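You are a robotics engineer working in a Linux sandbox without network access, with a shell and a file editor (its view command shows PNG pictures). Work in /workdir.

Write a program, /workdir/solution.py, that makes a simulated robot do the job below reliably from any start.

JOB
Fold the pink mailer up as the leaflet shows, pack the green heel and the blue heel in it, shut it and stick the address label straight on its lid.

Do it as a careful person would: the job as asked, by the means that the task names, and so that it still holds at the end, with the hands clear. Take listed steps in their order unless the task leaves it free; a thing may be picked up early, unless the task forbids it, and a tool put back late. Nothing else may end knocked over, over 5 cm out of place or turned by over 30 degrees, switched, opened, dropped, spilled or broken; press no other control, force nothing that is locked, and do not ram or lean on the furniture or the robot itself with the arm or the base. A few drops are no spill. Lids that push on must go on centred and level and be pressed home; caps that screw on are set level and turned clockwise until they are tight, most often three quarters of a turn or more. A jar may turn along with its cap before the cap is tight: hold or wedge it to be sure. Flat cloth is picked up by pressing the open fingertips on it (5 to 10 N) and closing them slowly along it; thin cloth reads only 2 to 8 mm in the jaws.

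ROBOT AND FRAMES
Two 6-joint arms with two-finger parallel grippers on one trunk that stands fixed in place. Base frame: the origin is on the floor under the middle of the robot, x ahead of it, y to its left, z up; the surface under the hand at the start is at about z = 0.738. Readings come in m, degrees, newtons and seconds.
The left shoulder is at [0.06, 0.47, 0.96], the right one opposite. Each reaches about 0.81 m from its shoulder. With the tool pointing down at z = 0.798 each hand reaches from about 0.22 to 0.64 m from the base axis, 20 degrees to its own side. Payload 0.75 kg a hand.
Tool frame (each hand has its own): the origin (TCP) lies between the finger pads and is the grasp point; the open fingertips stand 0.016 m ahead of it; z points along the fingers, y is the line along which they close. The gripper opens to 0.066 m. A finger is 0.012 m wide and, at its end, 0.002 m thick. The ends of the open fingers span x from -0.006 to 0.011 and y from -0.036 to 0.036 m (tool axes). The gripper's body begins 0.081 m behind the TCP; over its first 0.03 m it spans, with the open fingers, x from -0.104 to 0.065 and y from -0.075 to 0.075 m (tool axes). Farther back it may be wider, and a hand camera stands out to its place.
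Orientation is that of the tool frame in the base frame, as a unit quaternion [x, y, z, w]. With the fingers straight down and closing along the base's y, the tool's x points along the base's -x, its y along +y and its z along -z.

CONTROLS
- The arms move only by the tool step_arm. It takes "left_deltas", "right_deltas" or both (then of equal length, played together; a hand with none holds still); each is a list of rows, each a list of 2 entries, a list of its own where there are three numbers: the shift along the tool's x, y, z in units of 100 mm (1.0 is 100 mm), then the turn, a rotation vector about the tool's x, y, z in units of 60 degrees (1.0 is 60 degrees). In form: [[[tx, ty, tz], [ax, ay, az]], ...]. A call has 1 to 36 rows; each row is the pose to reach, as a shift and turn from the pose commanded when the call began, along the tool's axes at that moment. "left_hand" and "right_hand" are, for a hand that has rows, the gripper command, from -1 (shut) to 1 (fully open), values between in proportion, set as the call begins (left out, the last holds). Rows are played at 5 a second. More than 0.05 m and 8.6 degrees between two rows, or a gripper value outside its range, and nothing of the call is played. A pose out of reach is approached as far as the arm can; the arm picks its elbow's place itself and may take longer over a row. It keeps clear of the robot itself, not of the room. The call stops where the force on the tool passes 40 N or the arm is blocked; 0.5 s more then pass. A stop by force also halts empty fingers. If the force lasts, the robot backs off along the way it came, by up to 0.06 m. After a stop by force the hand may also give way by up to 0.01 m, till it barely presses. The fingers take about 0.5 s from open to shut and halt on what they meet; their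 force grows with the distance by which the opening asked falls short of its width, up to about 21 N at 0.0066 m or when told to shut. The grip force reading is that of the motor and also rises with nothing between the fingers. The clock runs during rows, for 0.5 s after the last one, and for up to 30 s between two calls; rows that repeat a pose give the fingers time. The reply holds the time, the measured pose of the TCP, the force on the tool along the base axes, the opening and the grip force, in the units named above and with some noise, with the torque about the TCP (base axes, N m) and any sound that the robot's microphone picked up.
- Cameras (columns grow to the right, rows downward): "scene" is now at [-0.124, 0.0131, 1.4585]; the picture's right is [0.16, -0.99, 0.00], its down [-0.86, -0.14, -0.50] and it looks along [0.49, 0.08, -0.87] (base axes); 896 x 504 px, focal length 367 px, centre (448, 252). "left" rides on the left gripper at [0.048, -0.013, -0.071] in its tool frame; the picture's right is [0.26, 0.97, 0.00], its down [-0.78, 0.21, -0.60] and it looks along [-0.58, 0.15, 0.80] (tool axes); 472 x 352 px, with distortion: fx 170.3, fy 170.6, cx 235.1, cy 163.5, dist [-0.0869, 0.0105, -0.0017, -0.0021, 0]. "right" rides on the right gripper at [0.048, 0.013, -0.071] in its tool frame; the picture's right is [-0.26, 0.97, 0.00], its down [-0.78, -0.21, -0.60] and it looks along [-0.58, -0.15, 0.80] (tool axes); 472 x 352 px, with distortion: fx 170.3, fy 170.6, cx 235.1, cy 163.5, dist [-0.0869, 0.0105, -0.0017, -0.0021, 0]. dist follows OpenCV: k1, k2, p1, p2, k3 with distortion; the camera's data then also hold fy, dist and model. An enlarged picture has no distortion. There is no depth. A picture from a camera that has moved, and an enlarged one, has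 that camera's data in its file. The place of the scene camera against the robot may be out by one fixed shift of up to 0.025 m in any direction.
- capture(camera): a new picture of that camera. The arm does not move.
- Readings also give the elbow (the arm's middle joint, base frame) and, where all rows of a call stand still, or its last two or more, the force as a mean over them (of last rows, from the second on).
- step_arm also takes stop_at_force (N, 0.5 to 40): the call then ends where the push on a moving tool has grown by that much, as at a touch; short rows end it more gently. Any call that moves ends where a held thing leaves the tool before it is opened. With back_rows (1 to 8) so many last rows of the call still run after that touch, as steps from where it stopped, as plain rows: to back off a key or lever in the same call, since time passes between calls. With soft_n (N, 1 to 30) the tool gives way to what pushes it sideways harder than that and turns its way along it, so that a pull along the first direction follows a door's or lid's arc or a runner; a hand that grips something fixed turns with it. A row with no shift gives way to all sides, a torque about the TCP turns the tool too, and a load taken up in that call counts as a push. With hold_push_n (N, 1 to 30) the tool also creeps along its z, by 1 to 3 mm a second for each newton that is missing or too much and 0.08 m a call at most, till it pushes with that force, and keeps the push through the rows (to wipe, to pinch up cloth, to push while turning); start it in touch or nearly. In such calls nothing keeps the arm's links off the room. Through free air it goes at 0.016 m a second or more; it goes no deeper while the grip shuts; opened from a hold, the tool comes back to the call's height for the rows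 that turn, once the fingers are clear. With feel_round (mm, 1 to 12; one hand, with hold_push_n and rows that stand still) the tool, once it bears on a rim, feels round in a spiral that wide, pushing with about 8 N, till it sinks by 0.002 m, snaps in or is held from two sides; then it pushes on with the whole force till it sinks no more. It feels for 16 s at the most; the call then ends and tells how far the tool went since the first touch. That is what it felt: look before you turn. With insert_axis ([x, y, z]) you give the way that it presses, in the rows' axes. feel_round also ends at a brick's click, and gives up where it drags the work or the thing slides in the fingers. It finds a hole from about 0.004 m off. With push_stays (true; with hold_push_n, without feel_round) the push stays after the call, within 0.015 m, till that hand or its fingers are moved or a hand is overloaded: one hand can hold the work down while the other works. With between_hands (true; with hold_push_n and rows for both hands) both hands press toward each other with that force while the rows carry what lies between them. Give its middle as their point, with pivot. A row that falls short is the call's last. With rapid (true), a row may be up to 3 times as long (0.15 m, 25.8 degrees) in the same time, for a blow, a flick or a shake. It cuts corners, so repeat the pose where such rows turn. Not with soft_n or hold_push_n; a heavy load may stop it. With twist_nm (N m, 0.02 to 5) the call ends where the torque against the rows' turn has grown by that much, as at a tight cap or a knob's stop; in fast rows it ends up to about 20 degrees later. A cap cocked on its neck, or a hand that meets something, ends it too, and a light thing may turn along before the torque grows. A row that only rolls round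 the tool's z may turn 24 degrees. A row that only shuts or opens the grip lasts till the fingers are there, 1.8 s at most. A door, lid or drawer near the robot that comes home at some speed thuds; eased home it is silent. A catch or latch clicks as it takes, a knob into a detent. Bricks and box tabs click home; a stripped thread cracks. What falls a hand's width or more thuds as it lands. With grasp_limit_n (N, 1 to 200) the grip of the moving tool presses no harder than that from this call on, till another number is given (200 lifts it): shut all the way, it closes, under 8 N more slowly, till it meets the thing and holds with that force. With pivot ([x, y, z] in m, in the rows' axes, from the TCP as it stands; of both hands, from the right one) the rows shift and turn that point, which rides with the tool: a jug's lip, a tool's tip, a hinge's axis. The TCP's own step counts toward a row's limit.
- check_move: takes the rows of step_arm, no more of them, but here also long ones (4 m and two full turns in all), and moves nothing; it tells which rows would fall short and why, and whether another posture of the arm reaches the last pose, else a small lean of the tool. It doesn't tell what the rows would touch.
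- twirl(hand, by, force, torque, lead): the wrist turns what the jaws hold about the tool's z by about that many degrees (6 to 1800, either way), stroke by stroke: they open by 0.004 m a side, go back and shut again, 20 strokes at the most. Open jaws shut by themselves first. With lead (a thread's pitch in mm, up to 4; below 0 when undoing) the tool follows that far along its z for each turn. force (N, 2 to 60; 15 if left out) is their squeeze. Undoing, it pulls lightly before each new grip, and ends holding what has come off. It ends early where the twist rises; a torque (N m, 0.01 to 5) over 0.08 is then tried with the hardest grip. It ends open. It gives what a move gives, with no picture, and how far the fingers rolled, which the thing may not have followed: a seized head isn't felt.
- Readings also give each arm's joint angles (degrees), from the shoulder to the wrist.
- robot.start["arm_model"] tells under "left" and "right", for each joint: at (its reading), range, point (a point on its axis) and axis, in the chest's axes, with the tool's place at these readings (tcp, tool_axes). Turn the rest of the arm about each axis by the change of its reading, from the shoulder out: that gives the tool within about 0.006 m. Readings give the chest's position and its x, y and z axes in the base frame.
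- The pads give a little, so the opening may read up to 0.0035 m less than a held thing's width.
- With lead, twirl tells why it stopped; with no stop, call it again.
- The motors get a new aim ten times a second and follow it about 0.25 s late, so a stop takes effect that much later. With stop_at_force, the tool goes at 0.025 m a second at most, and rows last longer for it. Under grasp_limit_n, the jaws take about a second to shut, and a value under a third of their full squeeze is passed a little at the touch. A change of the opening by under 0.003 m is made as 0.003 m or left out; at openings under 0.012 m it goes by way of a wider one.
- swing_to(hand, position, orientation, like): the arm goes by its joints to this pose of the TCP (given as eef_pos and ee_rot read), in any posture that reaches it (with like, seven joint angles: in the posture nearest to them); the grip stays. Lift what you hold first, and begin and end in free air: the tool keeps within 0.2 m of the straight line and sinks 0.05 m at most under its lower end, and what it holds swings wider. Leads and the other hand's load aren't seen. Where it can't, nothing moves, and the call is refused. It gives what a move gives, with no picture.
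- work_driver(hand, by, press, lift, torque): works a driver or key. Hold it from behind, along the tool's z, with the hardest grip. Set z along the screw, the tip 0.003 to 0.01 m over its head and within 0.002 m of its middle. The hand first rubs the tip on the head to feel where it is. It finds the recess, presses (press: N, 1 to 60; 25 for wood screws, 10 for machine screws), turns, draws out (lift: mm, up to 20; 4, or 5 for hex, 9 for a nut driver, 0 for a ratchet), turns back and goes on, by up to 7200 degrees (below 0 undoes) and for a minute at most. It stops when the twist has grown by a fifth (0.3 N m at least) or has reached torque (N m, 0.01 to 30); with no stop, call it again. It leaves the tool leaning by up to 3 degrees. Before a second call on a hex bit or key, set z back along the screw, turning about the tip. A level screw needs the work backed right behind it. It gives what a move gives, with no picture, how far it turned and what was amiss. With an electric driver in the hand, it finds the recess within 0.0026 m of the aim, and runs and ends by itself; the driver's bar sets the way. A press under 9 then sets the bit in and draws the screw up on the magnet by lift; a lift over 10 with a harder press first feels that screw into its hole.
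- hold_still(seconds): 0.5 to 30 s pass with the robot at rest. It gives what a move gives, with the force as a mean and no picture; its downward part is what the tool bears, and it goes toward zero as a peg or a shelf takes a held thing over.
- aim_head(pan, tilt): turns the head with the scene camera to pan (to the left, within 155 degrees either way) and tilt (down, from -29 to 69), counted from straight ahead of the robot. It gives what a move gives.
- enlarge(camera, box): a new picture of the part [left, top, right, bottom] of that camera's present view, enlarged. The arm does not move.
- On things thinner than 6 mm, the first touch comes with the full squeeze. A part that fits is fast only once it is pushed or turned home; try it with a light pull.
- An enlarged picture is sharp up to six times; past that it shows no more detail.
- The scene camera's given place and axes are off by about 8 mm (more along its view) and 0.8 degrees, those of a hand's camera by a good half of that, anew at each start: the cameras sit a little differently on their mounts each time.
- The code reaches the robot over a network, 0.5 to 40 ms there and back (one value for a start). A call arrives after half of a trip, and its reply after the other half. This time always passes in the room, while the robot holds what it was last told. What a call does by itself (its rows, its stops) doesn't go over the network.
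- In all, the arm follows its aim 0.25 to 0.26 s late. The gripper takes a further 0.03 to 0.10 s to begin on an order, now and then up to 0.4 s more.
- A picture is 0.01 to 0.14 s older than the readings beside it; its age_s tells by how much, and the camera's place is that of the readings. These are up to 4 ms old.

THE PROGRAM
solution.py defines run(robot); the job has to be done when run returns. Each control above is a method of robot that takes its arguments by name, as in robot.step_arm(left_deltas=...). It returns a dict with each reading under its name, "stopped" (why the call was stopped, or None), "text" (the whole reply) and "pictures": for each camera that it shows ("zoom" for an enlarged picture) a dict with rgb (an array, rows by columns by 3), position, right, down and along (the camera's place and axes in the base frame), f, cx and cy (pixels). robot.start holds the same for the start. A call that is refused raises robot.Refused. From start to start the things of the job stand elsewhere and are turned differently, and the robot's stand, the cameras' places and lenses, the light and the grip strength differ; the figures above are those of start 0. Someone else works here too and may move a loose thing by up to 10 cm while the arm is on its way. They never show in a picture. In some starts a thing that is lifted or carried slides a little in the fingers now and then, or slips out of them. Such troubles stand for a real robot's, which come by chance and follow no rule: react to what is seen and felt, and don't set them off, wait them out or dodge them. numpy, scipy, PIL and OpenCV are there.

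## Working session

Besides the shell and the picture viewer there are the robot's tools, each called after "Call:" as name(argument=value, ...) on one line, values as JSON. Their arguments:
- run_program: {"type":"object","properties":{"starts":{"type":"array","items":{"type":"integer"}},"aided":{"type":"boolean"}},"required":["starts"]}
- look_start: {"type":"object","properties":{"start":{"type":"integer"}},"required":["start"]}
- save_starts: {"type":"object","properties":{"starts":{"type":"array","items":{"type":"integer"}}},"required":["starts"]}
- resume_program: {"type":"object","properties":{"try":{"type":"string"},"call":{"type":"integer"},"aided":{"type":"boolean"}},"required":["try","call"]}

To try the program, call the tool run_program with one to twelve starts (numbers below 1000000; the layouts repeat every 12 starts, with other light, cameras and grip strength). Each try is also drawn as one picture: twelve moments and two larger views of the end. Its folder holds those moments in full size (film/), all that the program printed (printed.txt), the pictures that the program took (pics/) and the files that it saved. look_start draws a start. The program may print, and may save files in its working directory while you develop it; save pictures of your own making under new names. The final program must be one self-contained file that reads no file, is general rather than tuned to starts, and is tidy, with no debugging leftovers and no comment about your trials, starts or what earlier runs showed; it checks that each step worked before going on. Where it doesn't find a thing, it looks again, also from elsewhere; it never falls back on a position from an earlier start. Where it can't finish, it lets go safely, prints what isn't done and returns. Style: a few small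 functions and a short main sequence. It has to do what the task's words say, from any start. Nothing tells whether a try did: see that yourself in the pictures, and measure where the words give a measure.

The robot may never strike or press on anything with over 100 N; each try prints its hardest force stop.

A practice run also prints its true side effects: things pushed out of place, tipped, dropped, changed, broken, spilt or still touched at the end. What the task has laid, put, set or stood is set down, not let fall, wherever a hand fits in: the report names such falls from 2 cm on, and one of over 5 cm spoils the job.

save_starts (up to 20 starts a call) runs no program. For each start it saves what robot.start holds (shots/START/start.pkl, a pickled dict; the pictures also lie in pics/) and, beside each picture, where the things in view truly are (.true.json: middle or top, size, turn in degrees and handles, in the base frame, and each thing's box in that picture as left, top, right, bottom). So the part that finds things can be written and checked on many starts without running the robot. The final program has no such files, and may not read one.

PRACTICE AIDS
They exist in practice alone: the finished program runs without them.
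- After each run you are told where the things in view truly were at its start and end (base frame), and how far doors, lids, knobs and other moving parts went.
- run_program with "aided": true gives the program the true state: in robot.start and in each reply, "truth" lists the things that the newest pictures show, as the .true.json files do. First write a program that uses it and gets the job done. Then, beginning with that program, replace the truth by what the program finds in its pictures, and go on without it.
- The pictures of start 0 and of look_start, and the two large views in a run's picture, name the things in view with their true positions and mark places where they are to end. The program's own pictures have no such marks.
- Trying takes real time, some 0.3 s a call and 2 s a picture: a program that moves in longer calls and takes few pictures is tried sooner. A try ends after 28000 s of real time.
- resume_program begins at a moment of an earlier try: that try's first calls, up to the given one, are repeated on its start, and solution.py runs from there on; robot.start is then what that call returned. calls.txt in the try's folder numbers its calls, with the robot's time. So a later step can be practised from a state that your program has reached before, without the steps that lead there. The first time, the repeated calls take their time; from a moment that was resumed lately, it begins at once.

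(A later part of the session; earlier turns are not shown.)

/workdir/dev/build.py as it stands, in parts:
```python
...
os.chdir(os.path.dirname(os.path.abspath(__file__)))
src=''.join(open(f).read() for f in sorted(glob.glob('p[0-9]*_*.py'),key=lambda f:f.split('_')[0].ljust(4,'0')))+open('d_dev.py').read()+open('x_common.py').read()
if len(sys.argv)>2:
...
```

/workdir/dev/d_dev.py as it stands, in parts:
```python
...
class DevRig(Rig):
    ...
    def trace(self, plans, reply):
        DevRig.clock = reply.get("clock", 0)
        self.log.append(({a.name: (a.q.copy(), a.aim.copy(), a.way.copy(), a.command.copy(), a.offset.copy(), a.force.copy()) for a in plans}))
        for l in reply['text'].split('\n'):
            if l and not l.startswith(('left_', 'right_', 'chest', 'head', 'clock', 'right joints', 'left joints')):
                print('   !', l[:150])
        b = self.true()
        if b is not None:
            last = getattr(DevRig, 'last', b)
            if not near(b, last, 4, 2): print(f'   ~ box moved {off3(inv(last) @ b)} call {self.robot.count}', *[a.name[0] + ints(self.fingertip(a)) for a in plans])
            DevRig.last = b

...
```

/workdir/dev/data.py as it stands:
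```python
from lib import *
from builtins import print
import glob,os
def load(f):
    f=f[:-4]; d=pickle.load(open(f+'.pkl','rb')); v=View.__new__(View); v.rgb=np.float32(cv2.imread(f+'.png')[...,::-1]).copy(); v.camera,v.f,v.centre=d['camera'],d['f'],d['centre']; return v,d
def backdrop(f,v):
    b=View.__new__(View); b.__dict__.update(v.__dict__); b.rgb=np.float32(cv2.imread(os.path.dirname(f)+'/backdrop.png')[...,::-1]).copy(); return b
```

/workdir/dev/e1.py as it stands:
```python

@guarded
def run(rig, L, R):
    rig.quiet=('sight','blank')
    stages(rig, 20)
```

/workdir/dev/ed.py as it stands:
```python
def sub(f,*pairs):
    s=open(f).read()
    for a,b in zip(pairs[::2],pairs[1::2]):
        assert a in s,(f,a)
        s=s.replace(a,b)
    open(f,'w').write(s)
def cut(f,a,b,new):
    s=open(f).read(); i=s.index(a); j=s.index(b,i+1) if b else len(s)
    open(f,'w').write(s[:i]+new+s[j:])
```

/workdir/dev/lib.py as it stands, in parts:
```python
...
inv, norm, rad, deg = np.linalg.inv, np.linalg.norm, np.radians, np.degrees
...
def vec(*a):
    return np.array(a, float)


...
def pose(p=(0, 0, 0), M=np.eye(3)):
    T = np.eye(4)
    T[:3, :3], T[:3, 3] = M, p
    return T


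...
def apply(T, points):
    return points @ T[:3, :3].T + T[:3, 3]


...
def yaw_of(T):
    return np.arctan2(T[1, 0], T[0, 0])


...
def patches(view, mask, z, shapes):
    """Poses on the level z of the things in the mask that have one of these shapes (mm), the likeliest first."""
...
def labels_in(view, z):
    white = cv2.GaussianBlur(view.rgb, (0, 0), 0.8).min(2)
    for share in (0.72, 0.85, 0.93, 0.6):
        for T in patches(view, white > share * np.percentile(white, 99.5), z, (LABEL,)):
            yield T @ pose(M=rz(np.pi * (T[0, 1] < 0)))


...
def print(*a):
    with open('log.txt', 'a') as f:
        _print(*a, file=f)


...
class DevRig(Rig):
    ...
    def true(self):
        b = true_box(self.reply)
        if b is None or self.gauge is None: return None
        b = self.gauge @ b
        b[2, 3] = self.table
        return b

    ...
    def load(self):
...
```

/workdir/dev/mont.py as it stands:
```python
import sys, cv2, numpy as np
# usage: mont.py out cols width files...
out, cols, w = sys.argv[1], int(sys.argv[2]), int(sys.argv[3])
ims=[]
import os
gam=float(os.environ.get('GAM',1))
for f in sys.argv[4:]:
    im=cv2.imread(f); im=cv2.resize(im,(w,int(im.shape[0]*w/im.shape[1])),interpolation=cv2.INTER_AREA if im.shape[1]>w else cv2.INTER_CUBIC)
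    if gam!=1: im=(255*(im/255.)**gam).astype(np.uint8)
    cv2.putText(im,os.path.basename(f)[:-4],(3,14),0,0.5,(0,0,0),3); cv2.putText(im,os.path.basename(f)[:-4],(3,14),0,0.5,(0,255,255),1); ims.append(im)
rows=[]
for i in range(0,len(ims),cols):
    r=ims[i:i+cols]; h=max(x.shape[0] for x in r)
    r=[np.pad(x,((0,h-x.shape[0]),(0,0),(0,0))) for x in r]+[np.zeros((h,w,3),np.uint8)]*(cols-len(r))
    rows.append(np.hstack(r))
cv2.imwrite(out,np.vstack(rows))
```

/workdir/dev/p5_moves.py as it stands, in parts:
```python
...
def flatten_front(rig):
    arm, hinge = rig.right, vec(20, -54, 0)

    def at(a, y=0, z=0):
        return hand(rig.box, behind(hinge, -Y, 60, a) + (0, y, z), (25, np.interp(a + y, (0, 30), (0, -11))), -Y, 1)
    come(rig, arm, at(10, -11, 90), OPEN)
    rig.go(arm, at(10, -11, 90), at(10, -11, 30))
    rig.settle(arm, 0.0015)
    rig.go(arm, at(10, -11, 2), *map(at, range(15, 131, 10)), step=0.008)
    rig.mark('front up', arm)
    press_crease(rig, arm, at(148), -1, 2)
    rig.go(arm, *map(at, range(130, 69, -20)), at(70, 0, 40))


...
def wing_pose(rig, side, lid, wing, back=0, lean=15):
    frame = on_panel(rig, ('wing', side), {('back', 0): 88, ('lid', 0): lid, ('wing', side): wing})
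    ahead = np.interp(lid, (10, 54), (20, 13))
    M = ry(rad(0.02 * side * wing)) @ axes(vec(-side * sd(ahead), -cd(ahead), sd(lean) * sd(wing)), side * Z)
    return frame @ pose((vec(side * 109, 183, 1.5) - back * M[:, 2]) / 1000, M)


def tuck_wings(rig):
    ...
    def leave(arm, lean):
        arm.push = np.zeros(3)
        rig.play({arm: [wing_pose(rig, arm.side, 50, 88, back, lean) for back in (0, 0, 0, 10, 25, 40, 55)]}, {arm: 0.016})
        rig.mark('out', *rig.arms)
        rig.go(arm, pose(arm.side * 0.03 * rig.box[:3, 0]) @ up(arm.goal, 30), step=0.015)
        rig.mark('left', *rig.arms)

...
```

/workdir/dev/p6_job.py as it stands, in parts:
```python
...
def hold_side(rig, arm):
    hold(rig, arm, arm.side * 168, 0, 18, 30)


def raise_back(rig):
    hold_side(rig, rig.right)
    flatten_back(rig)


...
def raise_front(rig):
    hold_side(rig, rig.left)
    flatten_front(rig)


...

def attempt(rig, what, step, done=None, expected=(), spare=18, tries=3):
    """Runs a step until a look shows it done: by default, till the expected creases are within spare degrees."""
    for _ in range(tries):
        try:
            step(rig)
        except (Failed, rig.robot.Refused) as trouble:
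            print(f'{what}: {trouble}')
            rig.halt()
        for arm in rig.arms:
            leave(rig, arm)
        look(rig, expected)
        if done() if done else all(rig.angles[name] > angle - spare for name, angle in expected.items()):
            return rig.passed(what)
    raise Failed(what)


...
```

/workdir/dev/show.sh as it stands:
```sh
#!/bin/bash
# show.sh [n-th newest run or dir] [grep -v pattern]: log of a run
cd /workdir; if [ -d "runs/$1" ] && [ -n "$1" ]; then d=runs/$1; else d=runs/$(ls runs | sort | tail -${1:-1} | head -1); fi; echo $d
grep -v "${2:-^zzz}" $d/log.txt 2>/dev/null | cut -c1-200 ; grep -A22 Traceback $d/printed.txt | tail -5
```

```bash
cd /workdir/dev; ./show.sh
```

```text
runs/086_start11
   ~ box moved 0.4 6.1 1.8 call 302 r(20,0,50)
  front up | r (20,0,50) m(-2,-6,0) F(0,-1,4) w66.0 g0.2 | F112 B67 lbe79 rbe80 | off 1.3 6.3 1.6
   ~ box moved -1.0 7.9 2.1 call 303 r(28,21,32)
  pressed24 | r (28,22,32) m(7,2,-4) F(1,-5,13) w66.0 g0.2 | F145 B67 lfe-19 lbe79 rfe-19 rbe80 | off 0.1 14.2 3.7
 look s1 0s cover 0.66 moved 1.4 14.6 3.5 err 0.2 0.9 0.0 F77 lfe-2 rfe-6 rbe86/80
== 8 the front wall ok, call 308, t 524
  ear a | r (97,-11,16) m(3,0,0) F(9,-6,2) w43.7 g0.1 | F84 lfe-5 lbe79 rfe84 rbe80 | off -0.2 -0.5 -0.0
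  opened | r (96,-35,18) m(3,-3,-6) F(6,-4,0) w45.8 g0.1 | F82 lfe-5 lbe79 rbe80 | off -0.2 -0.5 -0.0
  ear b | r (55,-44,34) m(0,1,2) F(13,-6,2) w46.0 g0.4 | F76 B67 lfe-5 lbe79 rfe126 rbe80 | off -0.4 -0.5 -0.1
  ear c | r (51,-51,36) m(-1,1,3) F(7,-3,2) w7.6 g14.6 | B67 lfe-5 lbe79 rfe172 rbe80 | off -0.4 -0.2 -0.0 t1
 look s2 0s cover 0.66 moved 0.5 1.0 0.2 err 0.6 0.7 0.2 rfe90
== 9 the right front ear ok, call 333, t 563
  ear a | l (-96,-10,16) m(-1,1,-1) F(-1,5,-2) w43.7 g0.0 | F82 lbe79 rbe80 | off -0.6 -0.4 -0.2
  opened | l (-93,-31,24) m(0,1,0) F(1,4,-4) w46.5 g0.1 | F80 lfe94 lbe79 rbe80 | off -0.6 -0.4 -0.2
  ear b | l (-54,-45,32) m(0,0,0) F(-3,-4,2) w46.7 g0.4 | F76 B67 lfe130 lbe79 rbe80 | off -0.5 -0.4 -0.1
  ear c | l (-53,-50,33) m(-1,2,0) F(3,6,0) w7.1 g21.3 | F87 B68 lfe172 lbe79 rbe80 | off -0.6 1.6 -0.7
 look s3 0s cover 0.67 moved -0.5 2.5 -0.5 err 0.8 0.7 0.1 lfe92 rbe86/80
== 10 the left front ear ok, call 358, t 607
   ~ box moved 1.0 3.9 -0.0 call 363 l(-39,-52,33)
  pinch | l (-39,-52,33) m(1,0,0) F(1,1,4) w2.1 g20.9 | F86 B68 lbe79 rbe80 | off 0.2 3.2 -0.1
   ~ box moved -10.9 -21.5 -3.3 call 364 l(-57,-70,65)
  lifted | l (-39,-51,34) m(1,1,1) F(3,5,-4) w2.1 g21.6 | F74 B68 lbe79 lo4 | off -2.3 3.3 -0.5 t14
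  under | r (177,-4,-18) m(2,3,-1) F(9,-4,1) w66.0 g0.1 | F74 B68 lbe79 lo4 rbe80 | off -3.1 3.1 -0.1 t14
  down | l (-41,-52,33) m(-1,0,0) F(-5,-2,20) w2.1 g20.5 | r (176,-5,35) m(0,2,-1) F(6,-5,1) w66.0 g0.1 | B68 lbe79 rbe80 ro12 rt6 ri6 | off -1.7 3.5 0.2
  side up | l (-41,-52,33) m(-1,0,0) F(-5,-2,17) w2.1 g20.9 | r (40,-5,128) m(1,1,1) F(11,-4,2) w66.0 g0.1 | lbe79 rt12 ri10 | off -1.6 3.6 0.2
   ~ box moved 69.7 -10.3 0.0 call 373 l(29,-62,28)
 look s4 0s cover 0.65 moved -2.0 5.0 -0.2 err -1.1 2.1 -0.3 B88 ro42
  side up | r (89,-15,113) m(0,0,0) F(8,-5,0) w0.0 g15.9 | F87 B81 lbe79 rt4 ri3 | off 1.3 -2.2 0.2
  roll | r (96,-14,73) m(-1,1,3) F(7,-3,3) w65.8 g0.5 | F87 B81 lbe79 rt34 ri13 | off 1.3 -2.2 0.2
  roll | r (94,-14,49) m(-3,1,4) F(6,-5,5) w66.0 g0.2 | F87 B81 lbe79 ro87 rt83 ri19 | off 1.3 -2.2 0.2
  roll | r (87,-16,22) m(-1,-1,1) F(7,-5,4) w66.0 g0.9 | F87 B82 lbe79 rbe93 rt82 ri60 | off 1.3 -2.2 0.2
  roll | r (91,-16,15) m(-2,-1,-1) F(10,-6,2) w66.0 g0.7 | F87 B82 lbe79 rt84 ri71 | off 1.3 -2.2 0.2
  squeezed | r (87,-15,16) m(2,0,0) F(17,-7,3) w8.7 g21.3 | F86 B82 lbe79 rt69 ri111 | off 1.6 -1.9 0.5
  rocked | r (87,-15,16) m(0,0,1) F(11,-4,6) w9.0 g21.4 | F86 B82 lbe79 rt69 ri111 | off 1.4 -1.9 0.4
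  rocked | r (88,-16,13) m(1,-1,-2) F(13,-5,5) w9.0 g21.2 | F86 B83 lbe79 rt78 ri102 | off 2.1 -2.1 0.2
   ! heard: click, click
  rocked | r (88,-17,12) m(1,-2,-3) F(11,-4,5) w9.0 g20.8 | F86 B84 lbe79 rt80 ri100 | off 2.4 -2.2 0.0
  seat | r (87,-32,63) m(2,-2,-1) F(-5,4,22) w0.0 g15.2 | F87 lbe79 | off 2.1 -2.3 0.3
 look s5 0s cover 0.82 moved 0.5 -3.5 -0.5 err -1.7 -1.2 -0.8 ro90 rt90 ri90
== 11 the right side ok, call 411, t 706
   ~ box moved -4.5 1.0 -0.7 call 416 r(83,-17,15)
  pinch | r (83,-17,15) m(-2,-2,1) F(-5,2,8) w8.5 g21.2 | rt87 ri93 | off -2.9 2.2 0.1
   ~ box moved 23.9 43.5 1.1 call 417 r(108,28,36)
  lifted | r (86,-17,10) m(1,-2,-4) F(-10,7,-4) w8.5 g20.4 | rt87 ri93 | off 3.7 2.0 0.5 t5
  under | l (-178,-6,-19) m(-2,0,-1) F(-5,-4,3) w66.0 g0.5 | lbe79 rt87 ri93 | off 5.7 4.0 0.5 t5
  down | l (-176,-7,35) m(0,0,-1) F(-4,-5,1) w66.0 g0.4 | r (86,-17,15) m(1,-2,1) F(10,-7,14) w8.5 g20.9 | lbe79 lo12 lt7 li6 rt87 ri93 | off 1.2 2.3 0.2
  side up | l (-41,-5,127) m(-1,1,0) F(-6,-6,0) w66.0 g0.2 | r (86,-16,15) m(1,-1,1) F(10,-5,13) w8.5 g20.9 | T9 lt11 li9 rt87 ri93 | off 0.6 3.0 -0.2
 look s6 0s cover 0.48 moved -1.0 4.0 0.5 err -1.5 1.0 0.7 B88 lo46
  side up | l (-92,-15,113) m(-2,0,1) F(-4,-5,0) w0.0 g16.3 | lo86 lt4 li4 rt87 ri93 | off 1.5 -1.0 -0.7
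  roll | l (-97,-15,70) m(-1,0,0) F(-3,-4,5) w66.0 g0.0 | lt39 li13 rt87 ri93 | off 1.1 -1.0 -0.7
  roll | l (-96,-14,47) m(1,1,2) F(-4,-5,6) w66.0 g0.1 | lo87 lt96 li11 rt87 ri93 | off 1.2 -1.0 -0.7
  roll | l (-88,-15,22) m(0,0,1) F(-3,-4,4) w66.0 g0.1 | lt98 li46 rt87 ri93 | off 1.2 -1.0 -0.7
  roll | l (-91,-15,16) m(2,0,0) F(-3,-5,4) w66.0 g0.0 | lt98 li58 rt87 ri93 | off 1.2 -1.0 -0.7
   ~ box moved -4.3 -0.1 -0.7 call 435 l(-89,-14,16)
  squeezed | l (-89,-14,16) m(-4,1,1) F(-9,-5,2) w9.0 g21.4 | lt72 li108 ri93 | off -3.1 -1.0 -1.4 t1
   ! heard: click, click
  rocked | l (-90,-13,17) m(-1,2,2) F(-10,-7,10) w11.7 g20.9 | lt80 li100 ri93 | off -2.8 -1.0 -1.4 t1
  seat | l (-90,-34,63) m(-3,-4,-1) F(-1,-1,20) w0.0 g14.7 | ri93 | off -3.0 -2.0 -0.8
 look s7 0s cover 0.77 moved -2.9 -2.0 -0.5 err -0.0 -0.0 0.2 lo90 lt88 li90
== 12 the left side ok, call 446, t 778
  heel seen [array([-1.,  0.]), array([-2., -0.])] | T9 rt86 ri93 | off -0.1 0.1 -0.3
  pinch | l (-371,-36,7) m(-1,0,0) F(1,0,8) w45.1 g20.7 | T9 rt86 ri93 | off -0.1 0.1 -0.3
  placed | l (27,-4,11) m(-1,1,1) F(2,2,2) w45.1 g21.2 | rt86 ri93 | off 0.0 0.0 -0.3
 look s10 0s cover 0.64 moved 0.0 0.0 0.0 err 0.1 -0.1 0.3 T20/9 ri87/93
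== 13 packing the green heel ok, call 467, t 824
  heel seen [array([4., 2.]), array([2., 4.])] | T9 rt86 ri93 | off -0.1 0.1 -0.3
  pinch | l (-403,38,8) m(-1,-1,1) F(1,0,2) w45.1 g21.3 | T9 rt86 ri93 | off -0.1 0.1 -0.3
  placed | l (-29,-4,12) m(-1,1,2) F(2,1,2) w45.1 g21.0 | ri93 | off 0.0 0.0 -0.3
 look s14 0s cover 0.55 moved 0.0 0.0 0.0 err 0.1 -0.1 0.3 T20/9 ri87/93
== 14 packing the blue heel ok, call 489, t 867
  wings | l (-108,59,131) m(1,1,1) F(0,6,11) w2.1 g21.4 | r (108,58,132) m(-1,0,1) F(10,-8,1) w2.1 g21.5 | T9 rt86 ri93 | off -0.3 1.0 -0.2
   ~ box moved 0.4 -7.7 0.4 call 499 l(-99,36,133) r(99,35,134)
  bent | l (-73,29,134) m(-1,2,2) F(-9,-5,3) w4.6 g21.0 | r (72,28,135) m(0,1,3) F(13,-7,1) w4.6 g20.8 | L-3 T9 lw95 rt86 ri93 rw96 | off -0.1 -6.0 0.5 t3
  lid | l (-73,-17,80) m(-1,0,0) F(-9,-4,8) w4.1 g21.5 | r (72,-18,79) m(0,-2,0) F(3,0,6) w4.6 g20.9 | L56 lw95 rt86 ri93 rw96 | off 0.1 -5.0 -0.2 t6
   ~ box moved 0.9 6.3 1.0 call 502 l(-77,-18,83) r(78,-18,81)
  straight | l (-77,-18,83) m(1,-2,-2) F(-1,-2,4) w2.3 g20.5 | r (78,-18,81) m(0,-2,-4) F(-9,2,-6) w4.6 g21.1 | L53 rt86 ri94 | off 1.0 1.4 0.7 t1
   ~ box moved 27.2 -26.1 -15.9 call 503 r(89,-64,105)
  out | l (-63,-23,85) m(15,-8,1) F(9,-6,4) w4.4 g20.6 | r (89,-64,105) m(-4,-2,-5) F(-19,8,-9) w17.9 g4.9 | L43 rt86 ri94 | off 28.6 -24.4 -15.2 t7
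   ! stops so far: 1, the hardest at 40 N
   ! stopped in row 4 (right hand): the force on the tool passed its limit at 40 N (the readings are from after the stop); the commanded pose is now the me
   ~ box moved 7.5 19.5 8.6 call 504 r(111,-71,128)
the lid's wings: stopped in row 4 (right hand): the force on the tool passed its limit at 40 N (the readings are from after the stop); the commanded pose is now the measured one
   ! stops so far: 1, the hardest at 40 N
   ! stops so far: 1, the hardest at 40 N
   ! stops so far: 1, the hardest at 40 N
 look s16 1s cover 0.42 moved 40.9 -4.2 -7.0 err -0.7 2.4 -0.4 L32/27 T15/8 lw88/82 ri87/95 rw85
== 15 the lid's wings ok, call 508, t 910
   ! stops so far: 1, the hardest at 40 N
   ! stops so far: 1, the hardest at 40 N
   ! stops so far: 1, the hardest at 40 N
   ! stops so far: 1, the hardest at 40 N
   ! stops so far: 1, the hardest at 40 N
   ! stops so far: 1, the hardest at 40 N
   ! stops so far: 1, the hardest at 40 N
   ~ box moved -6.3 10.6 4.3 call 517 r(-4,-44,73)
  tuck | l (-7,68,46) m(-7,9,1) F(0,13,-1) w0.0 g16.4 | r (-4,-44,73) m(-4,-6,3) F(13,-12,6) w0.0 g15.5 | L26 T76 lw82 rt85 rw82 | off -5.9 8.5 4.3 t2
   ! stops so far: 1, the hardest at 40 N
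   ~ box moved 2.4 -4.5 -0.8 call 518 r(4,-106,114)
   ! stops so far: 1, the hardest at 40 N
   ! stops so far: 1, the hardest at 40 N
   ~ box moved -2.3 5.9 7.7 call 520 r(3,-48,170)
   ! stops so far: 1, the hardest at 40 N
   ~ box moved 32.5 -15.2 26.9 call 521 r(9,2,104)
  rolled | l (-3,67,52) m(-3,8,7) F(0,7,-2) w0.0 g15.9 | r (9,2,104) m(2,3,0) F(8,-6,2) w49.5 g0.0 | L10 T140 lw53 rt85 rw53 | off 29.0 1.3 38.1 t14
   ! stops so far: 1, the hardest at 40 N
   ! stops so far: 1, the hardest at 40 N
  settled | l (-3,66,52) m(-3,7,7) F(1,6,-1) w0.0 g16.5 | r (9,0,103) m(1,2,-1) F(-6,3,0) w49.7 g0.1 | L12 T138 lw53 rt85 rw53 | off 29.3 -1.0 38.3 t16
   ! stops so far: 1, the hardest at 40 N
  close | l (0,64,52) m(0,5,7) F(2,5,-1) w0.0 g16.3 | r (10,-12,72) m(3,1,-3) F(-1,0,2) w49.2 g0.1 | L9 T130 rw53 | off 27.8 -2.4 37.8 t10
   ! stops so far: 1, the hardest at 40 N
   ~ box moved 5.0 -6.1 5.8 call 525 r(4,-24,136)
  free | r (4,-24,136) m(-2,0,1) F(9,-5,0) w49.7 g0.1 | L10 T68 lw53 rt85 ri95 rw53 | off 35.5 -4.2 43.6 t17
   ! stops so far: 1, the hardest at 40 N
   ! stops so far: 1, the hardest at 40 N
   ! stops so far: 1, the hardest at 40 N
  shut | r (12,-33,52) m(6,-3,-13) F(0,0,7) w0.0 g16.4 | L21 T139 lw53 | off 35.8 -3.4 44.8 t10
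   ! stops so far: 1, the hardest at 40 N
   ~ box moved -7.3 10.2 -7.4 call 529 r(4,-29,161)
   ! stops so far: 1, the hardest at 40 N
   ~ box moved -2.1 16.2 -7.2 call 530 l(-200,59,147)
   ! stops so far: 1, the hardest at 40 N
 look s17 1s cover 0.33 moved -1.3 41.7 28.7 err 4.5 33.8 -1.4 L62/20 T104/72 lo81/90 lw88/52 rfe102/90 rw97/53
   ! stops so far: 1, the hardest at 40 N
   ! stops so far: 1, the hardest at 40 N
   ! stops so far: 1, the hardest at 40 N
   ! stops so far: 1, the hardest at 40 N
   ! stops so far: 1, the hardest at 40 N
   ! stops so far: 1, the hardest at 40 N
   ~ box moved -22.5 24.9 3.2 call 538 r(-1,-66,53)
   ! stops so far: 1, the hardest at 40 N
   ~ box moved 4.2 6.9 8.0 call 539 r(4,-32,70)
  tuck | l (1,62,43) m(1,3,-2) F(5,6,-3) w0.0 g16.5 | r (4,-32,70) m(5,6,1) F(5,-8,1) w0.0 g16.5 | L17 T83 rt85 ri95 rw53 | off -23.1 -2.3 12.7
   ! stops so far: 1, the hardest at 40 N
   ! stops so far: 1, the hardest at 40 N
   ! stops so far: 1, the hardest at 40 N
   ! stops so far: 1, the hardest at 40 N
  rolled | l (1,62,43) m(1,3,-2) F(6,6,-3) w0.0 g16.3 | r (8,-5,108) m(1,4,4) F(-2,-1,2) w49.2 g0.0 | L18 T156 rt85 ri95 rw53 | off -23.4 -4.5 12.9 t2
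   ! stops so far: 1, the hardest at 40 N
   ! stops so far: 1, the hardest at 40 N
   ! stops so far: 1, the hardest at 40 N
   ! stops so far: 1, the hardest at 40 N
  settled | l (1,62,43) m(1,3,-2) F(6,8,-4) w0.0 g16.8 | r (8,-6,103) m(1,1,-1) F(6,-12,0) w49.2 g0.0 | L17 T155 rt85 ri95 rw53 | off -22.8 -4.1 13.5 t1
   ! stops so far: 1, the hardest at 40 N
  close | l (1,62,43) m(1,3,-2) F(6,6,-3) w0.0 g16.0 | r (6,-19,71) m(-1,-1,-4) F(-4,9,-1) w49.7 g0.1 | L19 T150 rt85 ri95 rw53 | off -23.7 -3.8 13.5
   ! stops so far: 1, the hardest at 40 N
   ~ box moved 26.9 -24.6 26.8 call 549 r(12,-22,136)
  free | r (12,-22,136) m(6,3,1) F(8,-13,0) w49.5 g0.0 | L12 T107 rt85 ri95 rw53 | off 8.2 -21.4 40.4 t15
   ! stops so far: 1, the hardest at 40 N
   ~ box moved -12.8 13.9 -8.6 call 550 r(8,-31,123)
   ! stops so far: 1, the hardest at 40 N
   ~ box moved -1.3 4.0 -1.6 call 551 r(6,-31,79)
   ! stops so far: 1, the hardest at 40 N
  shut | r (7,-26,75) m(1,4,10) F(1,0,18) w0.0 g16.6 | L23 T132 rt85 ri95 rw52 | off -13.8 -16.4 30.1 t1
   ! stops so far: 1, the hardest at 40 N
   ~ box moved -2.1 0.8 -2.4 call 553 r(5,-30,161)
   ! stops so far: 1, the hardest at 40 N
   ! stops so far: 1, the hardest at 40 N
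 look s18 0s cover 0.25 moved -25.7 10.8 27.3 err 4.3 28.6 -0.6 L40/21 T50/87 lo99/90 lw88/50 rw97/52
 look s19 1s cover 0.28 moved 0.5 -1.5 0.3 err 7.4 33.4 4.7 F38 B96/89 L24 T95/87 lfe90 lbe94 lo120/90 lt92 li90 lw104/50 rfe102 rbe88 ro100 rt88 ri83 rw97/52
   ! stops so far: 1, the hardest at 40 N
   ! stops so far: 1, the hardest at 40 N
   ! stops so far: 1, the hardest at 40 N
   ! stops so far: 1, the hardest at 40 N
   ! stops so far: 1, the hardest at 40 N
   ! stops so far: 1, the hardest at 40 N
   ~ box moved -10.6 19.6 1.9 call 563 r(4,-54,124)
   ! stops so far: 1, the hardest at 40 N
   ~ box moved 0.2 13.6 8.2 call 564 r(0,-38,67)
  tuck | l (2,61,53) m(2,2,8) F(4,1,-2) w0.0 g16.6 | r (0,-38,67) m(0,0,-2) F(1,-1,2) w0.0 g16.2 | L22 T96 rt85 ri95 rw52 | off -18.2 1.2 5.4
   ! stops so far: 1, the hardest at 40 N
   ! stops so far: 1, the hardest at 40 N
shutting the lid: the right hand cannot reach [0.4 0.1 0.9] [47. 62. 22. 24. 86. 86.]
   ! stops so far: 1, the hardest at 40 N
   ! stops so far: 1, the hardest at 40 N
 look s20 0s cover 0.23 moved -14.6 28.1 6.0 err 6.3 28.7 0.8 B96/90 L28/22 T104/91 lo122/90 lw104/50 rw97/52
 look s21 1s cover 0.25 moved -4.0 -3.5 -1.2 err 5.3 27.3 5.0 F46 B96/90 L24 T90 lfe95/90 lbe94 lo127/90 lt93 li90 lw114/50 rfe102 rbe88 ro99 rt88 ri84 rw97/52
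FAILED shutting the lid
  failed s22 | l (-175,63,157) m(0,-3,7) F(5,-1,-2) w0.0 g16.3 | r (192,-164,236) m(3,2,21) F(4,5,1) w0.0 g16.2 | L22 T91 lw50 rw52 | off -7.7 -26.7 -5.0
```

```bash
cd /workdir/dev
python3 - <<'E'
from ed import *
sub('d_dev.py',"'right joints', 'left joints')","'right joints', 'left joints', 'stops so')")
sub('p5_moves.py',"arm, hinge = rig.right, vec(20, -54, 0)","arm, hinge = rig.left, vec(45, -54, 0)",
"(25, np.interp(a + y, (0, 30), (0, -11)))","(-12, np.interp(a + y, (0, 30), (0, -11)))",
"return frame @ pose((vec(side * 109, 183, 1.5) - back * M[:, 2]) / 1000, M)","return frame @ pose((vec(side * 109, 183, 1.5) - back * M[:, 2] * (1, 1, 0)) / 1000, M)",
"{arm: 0.016})","{arm: 0.022})")
sub('p6_job.py',"""    hold_side(rig, rig.left)
    flatten_front""","""    hold_side(rig, rig.right)
    flatten_front""","tries=3):","tries=TRIES):")
sub('p6_job.py',"def attempt(","TRIES = 1\n\n\ndef attempt(")
E
python3 build.py e1.py 085_start11 8; python3 dry.py 2>&1 | cut -c1-170 | grep "^8\|^15\|^16"; python3 build.py e1.py 086_start11 15
```

```text
resume 085_start11 call 286
resume 086_start11 call 489
```

Call:
resume_program(try="086_start11", call=489, aided=true)

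```text
start 11: the program ran to its end; ended at 1071 s after 93 calls; force stops 0; side effects: sp label is still touched; picture: runs/087_start11/film.png
truly, at the start (base frame, m): pink mailer middle [0.337, 0.186, 0.733], turned -118.0 degrees; green heel middle [0.36, 0.471, 0.741], turned 0.0 degrees; pink mailer inside top [0.34, 0.184, 0.735], turned -118.0 degrees; blue heel middle [0.436, 0.503, 0.741], turned 100.0 degrees; address label middle [0.438, -0.143, 0.807], turned -79.0 degrees; pink mailer right wall top middle [0.264, 0.052, 0.733], turned to 0.0 degrees (shut 90.0, open 0.0); pink mailer right outer wall middle [0.28, 0.081, 0.733], turned to -0.0 degrees (shut 90.0, open 0.0); pink mailer right inner wall middle [0.249, 0.022, 0.733], turned to 0.0 degrees (shut 90.0, open 0.0); pink mailer right back ear middle [0.358, 0.051, 0.733], turned to 0.0 degrees (shut 90.0, open 0.0); pink mailer right front ear middle [0.212, 0.13, 0.733], turned to -0.0 degrees (shut 90.0, open 0.0); pink mailer back wall middle [0.411, 0.146, 0.733], turned to -0.0 degrees (shut 90.0, open 0.0); pink mailer right lid wing middle [0.437, 0.019, 0.733], turned to 0.0 degrees (shut 90.0, open 0.0); pink mailer front wall middle [0.262, 0.226, 0.733], turned to 0.0 degrees (shut 90.0, open 0.0); pink mailer lid middle [0.484, 0.107, 0.733], turned to -0.0 degrees (shut 90.0, open 0.0); pink mailer left front ear middle [0.315, 0.321, 0.733], turned to -0.0 degrees (shut 90.0, open 0.0); pink mailer left inner wall middle [0.425, 0.35, 0.733], turned to 0.0 degrees (shut 90.0, open 0.0)
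truly, at the end (base frame, m): pink mailer middle [0.402, 0.085, 0.733], turned -92.0 degrees; green heel middle [0.397, 0.057, 0.744], turned 179.0 degrees; blue heel middle [0.395, 0.116, 0.744], turned -1.0 degrees; address label middle [0.431, -0.14, 0.866], turned -75.0 degrees; label feeder middle [0.485, -0.134, 0.769], turned -78.0 degrees; pink mailer left wall top middle [0.404, 0.171, 0.794], turned to 87.2 degrees (shut 90.0, open 0.0); pink mailer left outer wall middle [0.404, 0.174, 0.764], turned to 89.5 degrees (shut 90.0, open 0.0); pink mailer left lid wing middle [0.405, 0.163, 0.77], turned to 89.0 degrees (shut 90.0, open 0.0); pink mailer left inner wall middle [0.404, 0.167, 0.765], turned to 92.1 degrees (shut 90.0, open 0.0); pink mailer left front ear middle [0.374, 0.171, 0.763], turned to 89.5 degrees (shut 90.0, open 0.0); pink mailer left back ear middle [0.434, 0.17, 0.762], turned to 89.5 degrees (shut 90.0, open 0.0); large bare heel middle [0.377, -0.298, 0.743], turned -74.0 degrees; pink mailer right wall top middle [0.399, 0.0, 0.795], turned to 85.5 degrees (shut 90.0, open 0.0); pink mailer right outer wall middle [0.399, -0.003, 0.764], turned to 89.6 degrees (shut 90.0, open 0.0); pink mailer right inner wall middle [0.4, 0.004, 0.765], turned to 93.8 degrees (shut 90.0, open 0.0); pink mailer right lid wing middle [0.401, 0.008, 0.769], turned to 89.0 degrees (shut 90.0, open 0.0)
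truly, parts that move: pink mailer right wall top turns from 90 (shut) to 0 (open) degrees: 0 at the start, -0.3 to 88 on the way, 85.5 at the end; pink mailer right outer wall turns from 90 (shut) to 0 (open) degrees: -0 at the start, -0.7 to 90.4 on the way, 89.6 at the end; pink mailer right inner wall turns from 90 (shut) to 0 (open) degrees: 0 at the start, 0 to 111.4 on the way, 93.8 at the end; pink mailer right back ear turns from 90 (shut) to 0 (open) degrees: 0 at the start, 0 to 93.2 on the way, 89.5 at the end; pink mailer right front ear turns from 90 (shut) to 0 (open) degrees: -0 at the start, -18.7 to 172 on the way, 89.5 at the end; pink mailer back wall turns from 90 (shut) to 0 (open) degrees: -0 at the start, -0 to 91.3 on the way, 91 at the end; pink mailer right lid wing turns from 90 (shut) to 0 (open) degrees: 0 at the start, -0.5 to 95.7 on the way, 89 at the end; pink mailer front wall turns from 90 (shut) to 0 (open) degrees: 0 at the start, 0 to 145.2 on the way, 89.3 at the end
```

```bash
cd /workdir/dev; ./show.sh
```

```text
runs/087_start11
  wings | l (-108,58,130) m(1,0,0) F(0,3,3) w2.1 g21.2 | r (108,59,132) m(-1,0,2) F(6,-7,0) w2.1 g20.8 | T9 rt86 | off 0.0 1.0 -0.2
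   ~ box moved 0.8 -8.3 0.4 call 499 l(-98,36,133) r(99,36,134)
  bent | l (-73,28,133) m(0,1,2) F(-8,-4,1) w4.6 g21.1 | r (73,28,135) m(0,1,3) F(13,-6,1) w4.6 g21.2 | L-3 T9 lw95 rt86 ri93 rw95 | off 0.3 -6.7 0.1 t2
  lid | l (-74,-16,80) m(-1,0,0) F(-7,-3,8) w4.1 g20.7 | r (72,-19,80) m(-1,-2,1) F(1,-1,6) w4.6 g21.0 | L55 lw95 rt86 ri93 rw96 | off -0.2 -4.6 -0.5 t6
   ~ box moved 0.2 5.7 1.7 call 502 l(-77,-18,83) r(78,-17,81)
  straight | l (-77,-18,83) m(1,-3,-1) F(-2,-2,3) w2.3 g21.0 | r (78,-17,81) m(0,-1,-3) F(-10,3,-6) w4.6 g21.1 | L53 rt86 ri94 | off 0.0 1.0 1.2 t2
  out | l (-78,-18,83) m(0,-2,-2) F(-2,-2,3) w2.1 g20.9 | r (79,-63,107) m(1,-1,-3) F(-6,3,-3) w21.6 g0.0 | L50 T9 rt86 | off -0.3 1.9 -0.3 t1
  left | l (-78,-18,83) m(0,-2,-2) F(-3,-1,2) w2.1 g20.5 | r (109,-63,137) m(0,-1,-3) F(-7,0,-3) w21.6 g0.1 | L50 T9 rt86 | off -0.3 2.0 -0.3 t1
  on lid s1 | l (-79,-18,81) m(-1,-2,-4) F(-2,-2,1) w2.1 g21.0 | r (9,-9,119) m(-1,3,5) F(-5,5,6) w0.0 g16.5 | L50 T9 rt86 | off -1.2 1.1 -0.6
  out | l (-81,-64,109) m(-3,0,-2) F(4,2,-4) w22.1 g0.1 | r (10,-10,118) m(0,2,4) F(-2,2,3) w0.0 g15.9 | L50 T9 rt86 ri94 | off -0.8 0.1 -0.7
  left | l (-111,-65,139) m(-2,-1,-1) F(5,0,-4) w22.1 g0.1 | r (10,-10,118) m(0,2,4) F(-2,2,3) w0.0 g16.3 | L50 T9 rt86 ri94 | off -1.0 0.1 -0.4
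  pressed | r (10,-16,86) m(0,-4,-2) F(-1,1,6) w0.0 g16.6 | L73 T9 rt86 ri94 | off -1.0 -0.0 -0.7
   ~ box moved 0.1 -5.1 -1.7 call 513 r(9,-13,148)
 look s2 1s cover 0.32 moved -1.0 -9.0 -1.8 err 0.0 -4.0 0.5 L48 T13 lw88 ri87/94 rw86
== 15 the lid's wings ok, call 517, t 928
   ~ box moved -3.0 3.8 1.8 call 524 r(-1,-36,71)
  tuck | l (-3,62,46) m(-3,3,1) F(2,11,-4) w0.0 g16.0 | r (-1,-36,71) m(0,1,1) F(10,-8,4) w0.0 g16.8 | L45 T123 rt86 ri94 | off -3.0 4.9 2.2
  rolled | l (-1,61,45) m(-1,2,0) F(2,9,-2) w0.0 g16.5 | r (6,-7,104) m(-1,1,0) F(10,-8,2) w51.1 g0.7 | L49 T118 lt87 rt86 | off -4.6 2.8 0.8
  settled | l (-1,61,45) m(-1,2,0) F(2,10,-3) w0.0 g15.8 | r (6,-7,104) m(-1,1,0) F(9,-7,2) w51.1 g1.2 | L49 T118 lt87 rt86 | off -4.6 2.8 0.8
  close | l (0,60,46) m(0,1,1) F(4,7,-3) w0.0 g16.1 | r (8,-11,78) m(1,8,3) F(-3,1,8) w50.1 g3.7 | L66 T124 rt86 ri94 | off -4.3 2.9 1.5
   ~ box moved -1.5 -5.0 -1.3 call 531 r(3,-27,136)
  free | r (3,-27,136) m(-3,0,1) F(9,-7,0) w48.3 g0.1 | L60 T106 lt87 rt86 | off -5.6 -2.2 0.2
   ~ box moved 4.3 -0.9 0.7 call 534 r(9,-34,62)
  shut | r (9,-34,62) m(3,-4,-3) F(7,-3,15) w0.0 g14.5 | L92 T88 rt86 ri94 | off -1.8 -2.1 1.1
 look s3 0s cover 0.79 moved -4.0 -3.0 0.8 err -0.2 -1.9 -0.0 L92 T89 ri87/94
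== 16 shutting the lid ok, call 538, t 976
   ~ box moved 19.8 17.4 -0.2 call 547 l(19,16,61)
  leg | l (19,16,61) m(0,1,-1) F(-8,-6,5) w66.0 g0.5 | L92 T88 lt87 rt86 ri94 | off 20.1 19.3 -0.1
 look s4 0s cover 0.81 moved 1.5 4.0 -0.2 err -0.2 0.2 -0.0 
== 17 placing the mailer ok, call 552, t 998
  label seen False | lt87 | off 0.1 -0.1 0.1
  label seen False | lt87 | off 0.1 -0.1 0.1
  label seen False | lt87 | off 0.1 -0.1 0.1
  peel | r (258,30,88) m(1,0,0) F(0,3,-4) w0.0 g20.8 | lt87 rt86 | off 0.2 -0.2 0.0
  peel | r (255,29,99) m(0,0,0) F(-2,4,-5) w0.0 g20.7 | lt87 rt86 | off 0.2 -0.2 0.0
  peel | r (254,28,151) m(0,-2,0) F(0,1,-2) w0.0 g21.2 | lt87 rt86 | off 0.2 -0.2 0.0
the label: the right hand cannot reach [ 0.4 -0.   0.9] [ 53.  24. 113. 171.  21. 121.]
 look s11 0s cover 0.82 moved 0.0 0.0 -0.0 err -0.2 0.2 -0.0 
FAILED the label
  failed s13 | l (-201,-3,150) m(0,0,0) F(4,6,0) w65.8 g0.1 | r (254,28,151) m(0,0,0) F(0,1,-2) w0.0 g21.2 | lt87 rt86 | off 0.2 -0.2 0.0
```

```bash
cd /workdir/runs/087_start11; ls; cat states.txt; python3 ../../dev/mont.py /tmp/m.png 2 700 s002*.png s004*.png s005*.png s006*.png
```

```text
backdrop.png
calls.txt
film
film.png
log.pkl
log.txt
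pics
printed.txt
s001_st15.pkl
s001_st15.png
s002_st15.pkl
s002_st15.png
s003_st16.pkl
s003_st16.png
s004_st17.pkl
s004_st17.png
s005_st18.pkl
s005_st18.png
s006_st18_right.pkl
s006_st18_right.png
s007_st18.pkl
s007_st18.png
s008_st18_right.pkl
s008_st18_right.png
s009_st18.pkl
s009_st18.png
s010_st18_right.pkl
s010_st18_right.png
s011_st18.pkl
s011_st18.png
s012_st18.pkl
s012_st18.png
s013_st18.pkl
s013_st18.png
solution.py
state_16.pkl
state_17.pkl
state_18.pkl
states.txt
STATE 16 after call 517
STATE 17 after call 538
STATE 18 after call 552
```

View /tmp/m.png

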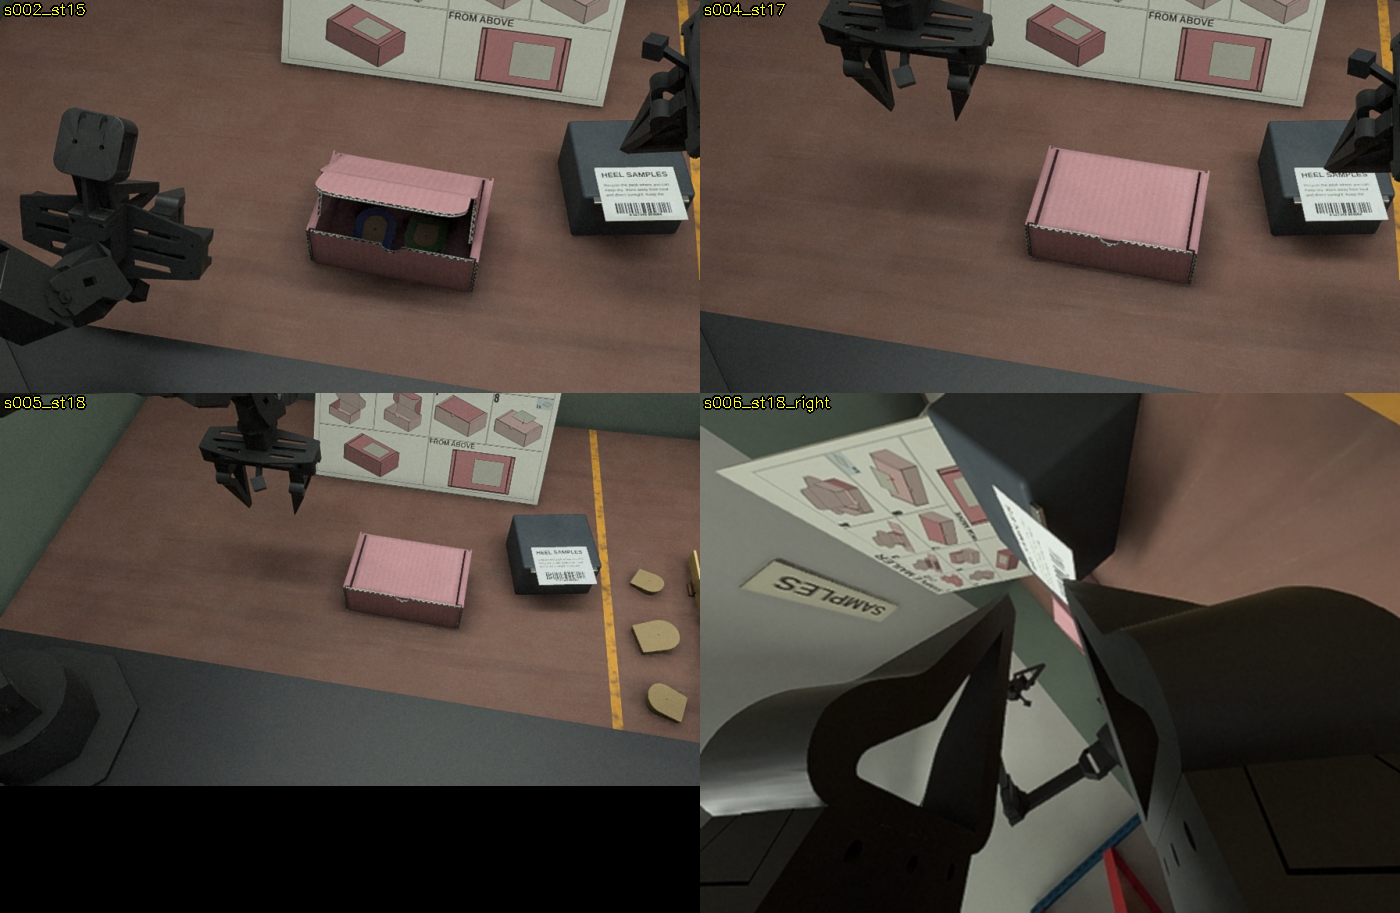

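```bash
cd /workdir/dev
python3 - <<'E'
import json,glob
out=[]
for s in range(12):
    for f in glob.glob(f'/workdir/shots/{s}/pics/*scene*.true.json'):
        t=json.load(open(f)); t=t if isinstance(t,list) else t.get('things',t)
        for x in t:
            if x['name']=='address label': out.append((round(x['centre'][0],3),round(x['centre'][1],3),x['yaw']))
print(out)
E
python3 - <<'E'
from lib import *
from builtins import print
import data
d=pickle.load(open('../runs/087_start11/s005_st18.pkl','rb'))
v=data.load('../runs/087_start11/s005_st18.pkl'); v=v[0] if isinstance(v,tuple) else v
t=[x for x in d['truth'] if x['name']=='address label'][0]
np.set_printoptions(precision=4)
print(t); print(apply(d['gauge'],vec(*t['centre'])), deg(yaw_of(d['gauge'])), d['box'][2,3])
for T in labels_in(v,d['box'][2,3]+.0755): print(T[:3,3],deg(yaw_of(T)),patches.misfits)
E
cat old/e27.py old/e28.py 2>/dev/null | head -80
```

```text
[(0.539, -0.195, -77.0), (0.425, -0.22, -77.0), (0.418, -0.128, -87.0), (0.428, -0.192, -121.0), (0.427, -0.138, -90.0), (0.445, -0.222, -82.0), (0.458, -0.162, -107.0), (0.353, -0.206, -87.0), (0.41, -0.137, -108.0), (0.488, -0.182, -100.0), (0.493, -0.153, -60.0), (0.438, -0.143, -79.0)]
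{'name': 'address label', 'centre': [0.438, -0.143, 0.807], 'size': [0.085, 0.07, 0.0], 'yaw': -79.0, 'tilt': 0, 'foot_top_z': [0.807, 0.808]}
[ 0.442  -0.1398  0.809 ] 0.46297894031426834 0.7335120173212981
[ 0.4427 -0.1379  0.809 ] -78.00000000000001 [np.float64(0.57)]
[ 0.4429 -0.1381  0.809 ] -78.00000000000001 [np.float64(0.56)]
[ 0.443  -0.1381  0.809 ] -78.0 [np.float64(0.99)]
[ 0.4432 -0.1378  0.809 ] -78.00000000000001 [np.float64(1.11)]

def corner(frame, a, b=35, back=0):
    M = axes(vec(-sd(b), cd(b), 0), -Z)
    return frame @ pose((0, -0.0117, 0), rx(rad(-a))) @ pose((vec(30, -10, 0) - back * M[:, 2]) / 1000, M)

@guarded
def run(rig, L, R):
    lab = flat_pose(.428, -.192, rad(-121), .8195)
    def where(tag, *arms):
        s = tag
        for t in rig.reply.get('truth', []):
            if t['name'] == 'address label': s += f" label {ints(apply(inv(rig.box), vec(*t['centre'])) * 1000)} yaw {t['yaw'] - deg(np.arctan2(rig.box[1, 0], rig.box[0, 0])):.0f} t{t['tilt']} z{ints((vec(*t['foot_top_z']) - rig.box[2, 3]) * 1000)}"
        rig.say(s, *(arms or (R,)), truth=False)
    press(rig, R, hand(rig.box, (10, 0, 66), (25, 0), Y), 12, OPEN, 60)
    slide(rig, flat_pose(.40, .09, rad(-90), rig.box[2, 3]), [R], 12)
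    lift_off(rig, R, 60)
    rig.travel(R, up(corner(lab, 30, 35, 30), 60), grip=.024)
    rig.locate('slid', w=60); box = rig.box; rig.box = lab
    rig.go(R, corner(lab, 30, 35, 30), grip=.024); rig.settle(R, .001)
    rig.go(R, up(corner(lab, 30, 35, 0), -2), step=.006); rig.settle(R, .001); where('in')
    rig.go(R, corner(lab, 30), grip=0, rest=3); where('pinched')
    for x, z in ((-1, 8), (-4, 18), (-4, 60)):
        rig.go(R, corner(lab @ pose((x / 1000, 0, z / 1000)), 30), step=.005); where(f'peel{z}')
    rig.box = box
    top = box @ pose((.012, 0, .0648))
    def held(h): return corner(top @ pose((0, .035, h / 1000), rx(rad(-32))) @ pose((0, -.035, 0)), 0)
    rig.go(R, held(60), held(22)); rig.settle(R, .001)
    rig.travel(L, hand(box, (-75, 0, 135), (-55, 0), Y), grip=.066)
    rig.shot('over', R, at=(0, 0, 65), w=70); where('over'); rig.save('u')
    rig.go(R, held(12), step=.003); where('touch12'); rig.go(R, held(3), step=.003); where('touch3')
    for t in (24, 16, 8, 2):
        rig.go(R, corner(top @ pose((0, .035, 0), rx(rad(-t))) @ pose((0, -.035, 0)), 32 - t), step=.003); where(f'lay{t}')
    rig.shot('laid', cam='left')
    rig.go(R, corner(top, 32, 35, 0) @ pose((0, -.004, 0)), grip=.008, rest=3); where('opened')
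    rig.go(R, R.goal @ pose((0, 0, -.01)), step=.003); where('out1')
    rig.go(R, R.goal @ pose((0, 0, -.025)), step=.005); where('out2')
    rig.shot('out', cam='left')
    rig.go(R, aside(rig, R, R.goal)); rig.shot('out', R, at=(0, 0, 65), w=70); where('end')
    rig.joints_report('j')
    rig.save('v')

def corner(frame, a, b=35, back=0):
    M = axes(vec(-sd(b), cd(b), 0), -Z)
    return frame @ pose((0, -0.0117, 0), rx(rad(-a))) @ pose((vec(30, -10, 0) - back * M[:, 2]) / 1000, M)

@guarded
def run(rig, L, R):
    lab = flat_pose(.428, -.192, rad(-121), .8195)
    def where(tag, *arms):
        s = tag
        for t in rig.reply.get('truth', []):
            if t['name'] == 'address label': s += f" label {ints(apply(inv(rig.box), vec(*t['centre'])) * 1000)} yaw {t['yaw'] - deg(np.arctan2(rig.box[1, 0], rig.box[0, 0])):.0f} t{t['tilt']} z{ints((vec(*t['foot_top_z']) - rig.box[2, 3]) * 1000)}"
        rig.say(s, *(arms or (R,)), truth=False)
    box = rig.box
    top = box @ pose((.012, 0, .0648))
    rig.shot('a', at=(0, 0, 65), w=70)
    rig.go(R, *[corner(top @ pose((0, .035, 0), rx(rad(-t))) @ pose((0, -.035, 0)), 32 - t) for t in (32, 16, 2)], step=.005); rig.settle(R); where('laid')
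    def dab(arm, x, y, w, stay=False):
        T = hand(top, (x, y, 2), (35 * arm.side, 0), Y)
        rig.go(arm, up(T, 25), up(T, 8), grip=w / 1000, step=.012)
        arm.push = -8 * Z
        rig.go(arm, T, step=.003, rest=3); where(f'dab{x},{y}', L, R)
        if not stay:
            arm.push = np.zeros(3); rig.go(arm, up(T, 15))
    dab(L, -8, 12, 24); dab(L, -28, 0, 46); dab(L, -28, 0, 0); dab(L, 0, 12, 24, True)
    rig.shot('laid', at=(0, 0, 65), w=70); rig.save('v')
    rig.go(R, corner(top, 32, 35, 0) @ pose((0, -.004, 0)), grip=.008, rest=3); where('opened')
    for d in (5, 5, 10, 15):
        rig.go(R, R.goal @ pose((0, 0, -d / 1000)), step=.003); where('out')
    rig.shot('out', at=(0, 0, 65), w=70)
    lift_off(rig, L, 30); rig.go(L, aside(rig, L, L.goal))
    rig.go(R, aside(rig, R, R.goal)); rig.shot('out', R, at=(0, 0, 65), w=70); where('end')
    rig.joints_report('j')
    rig.save('w')
```

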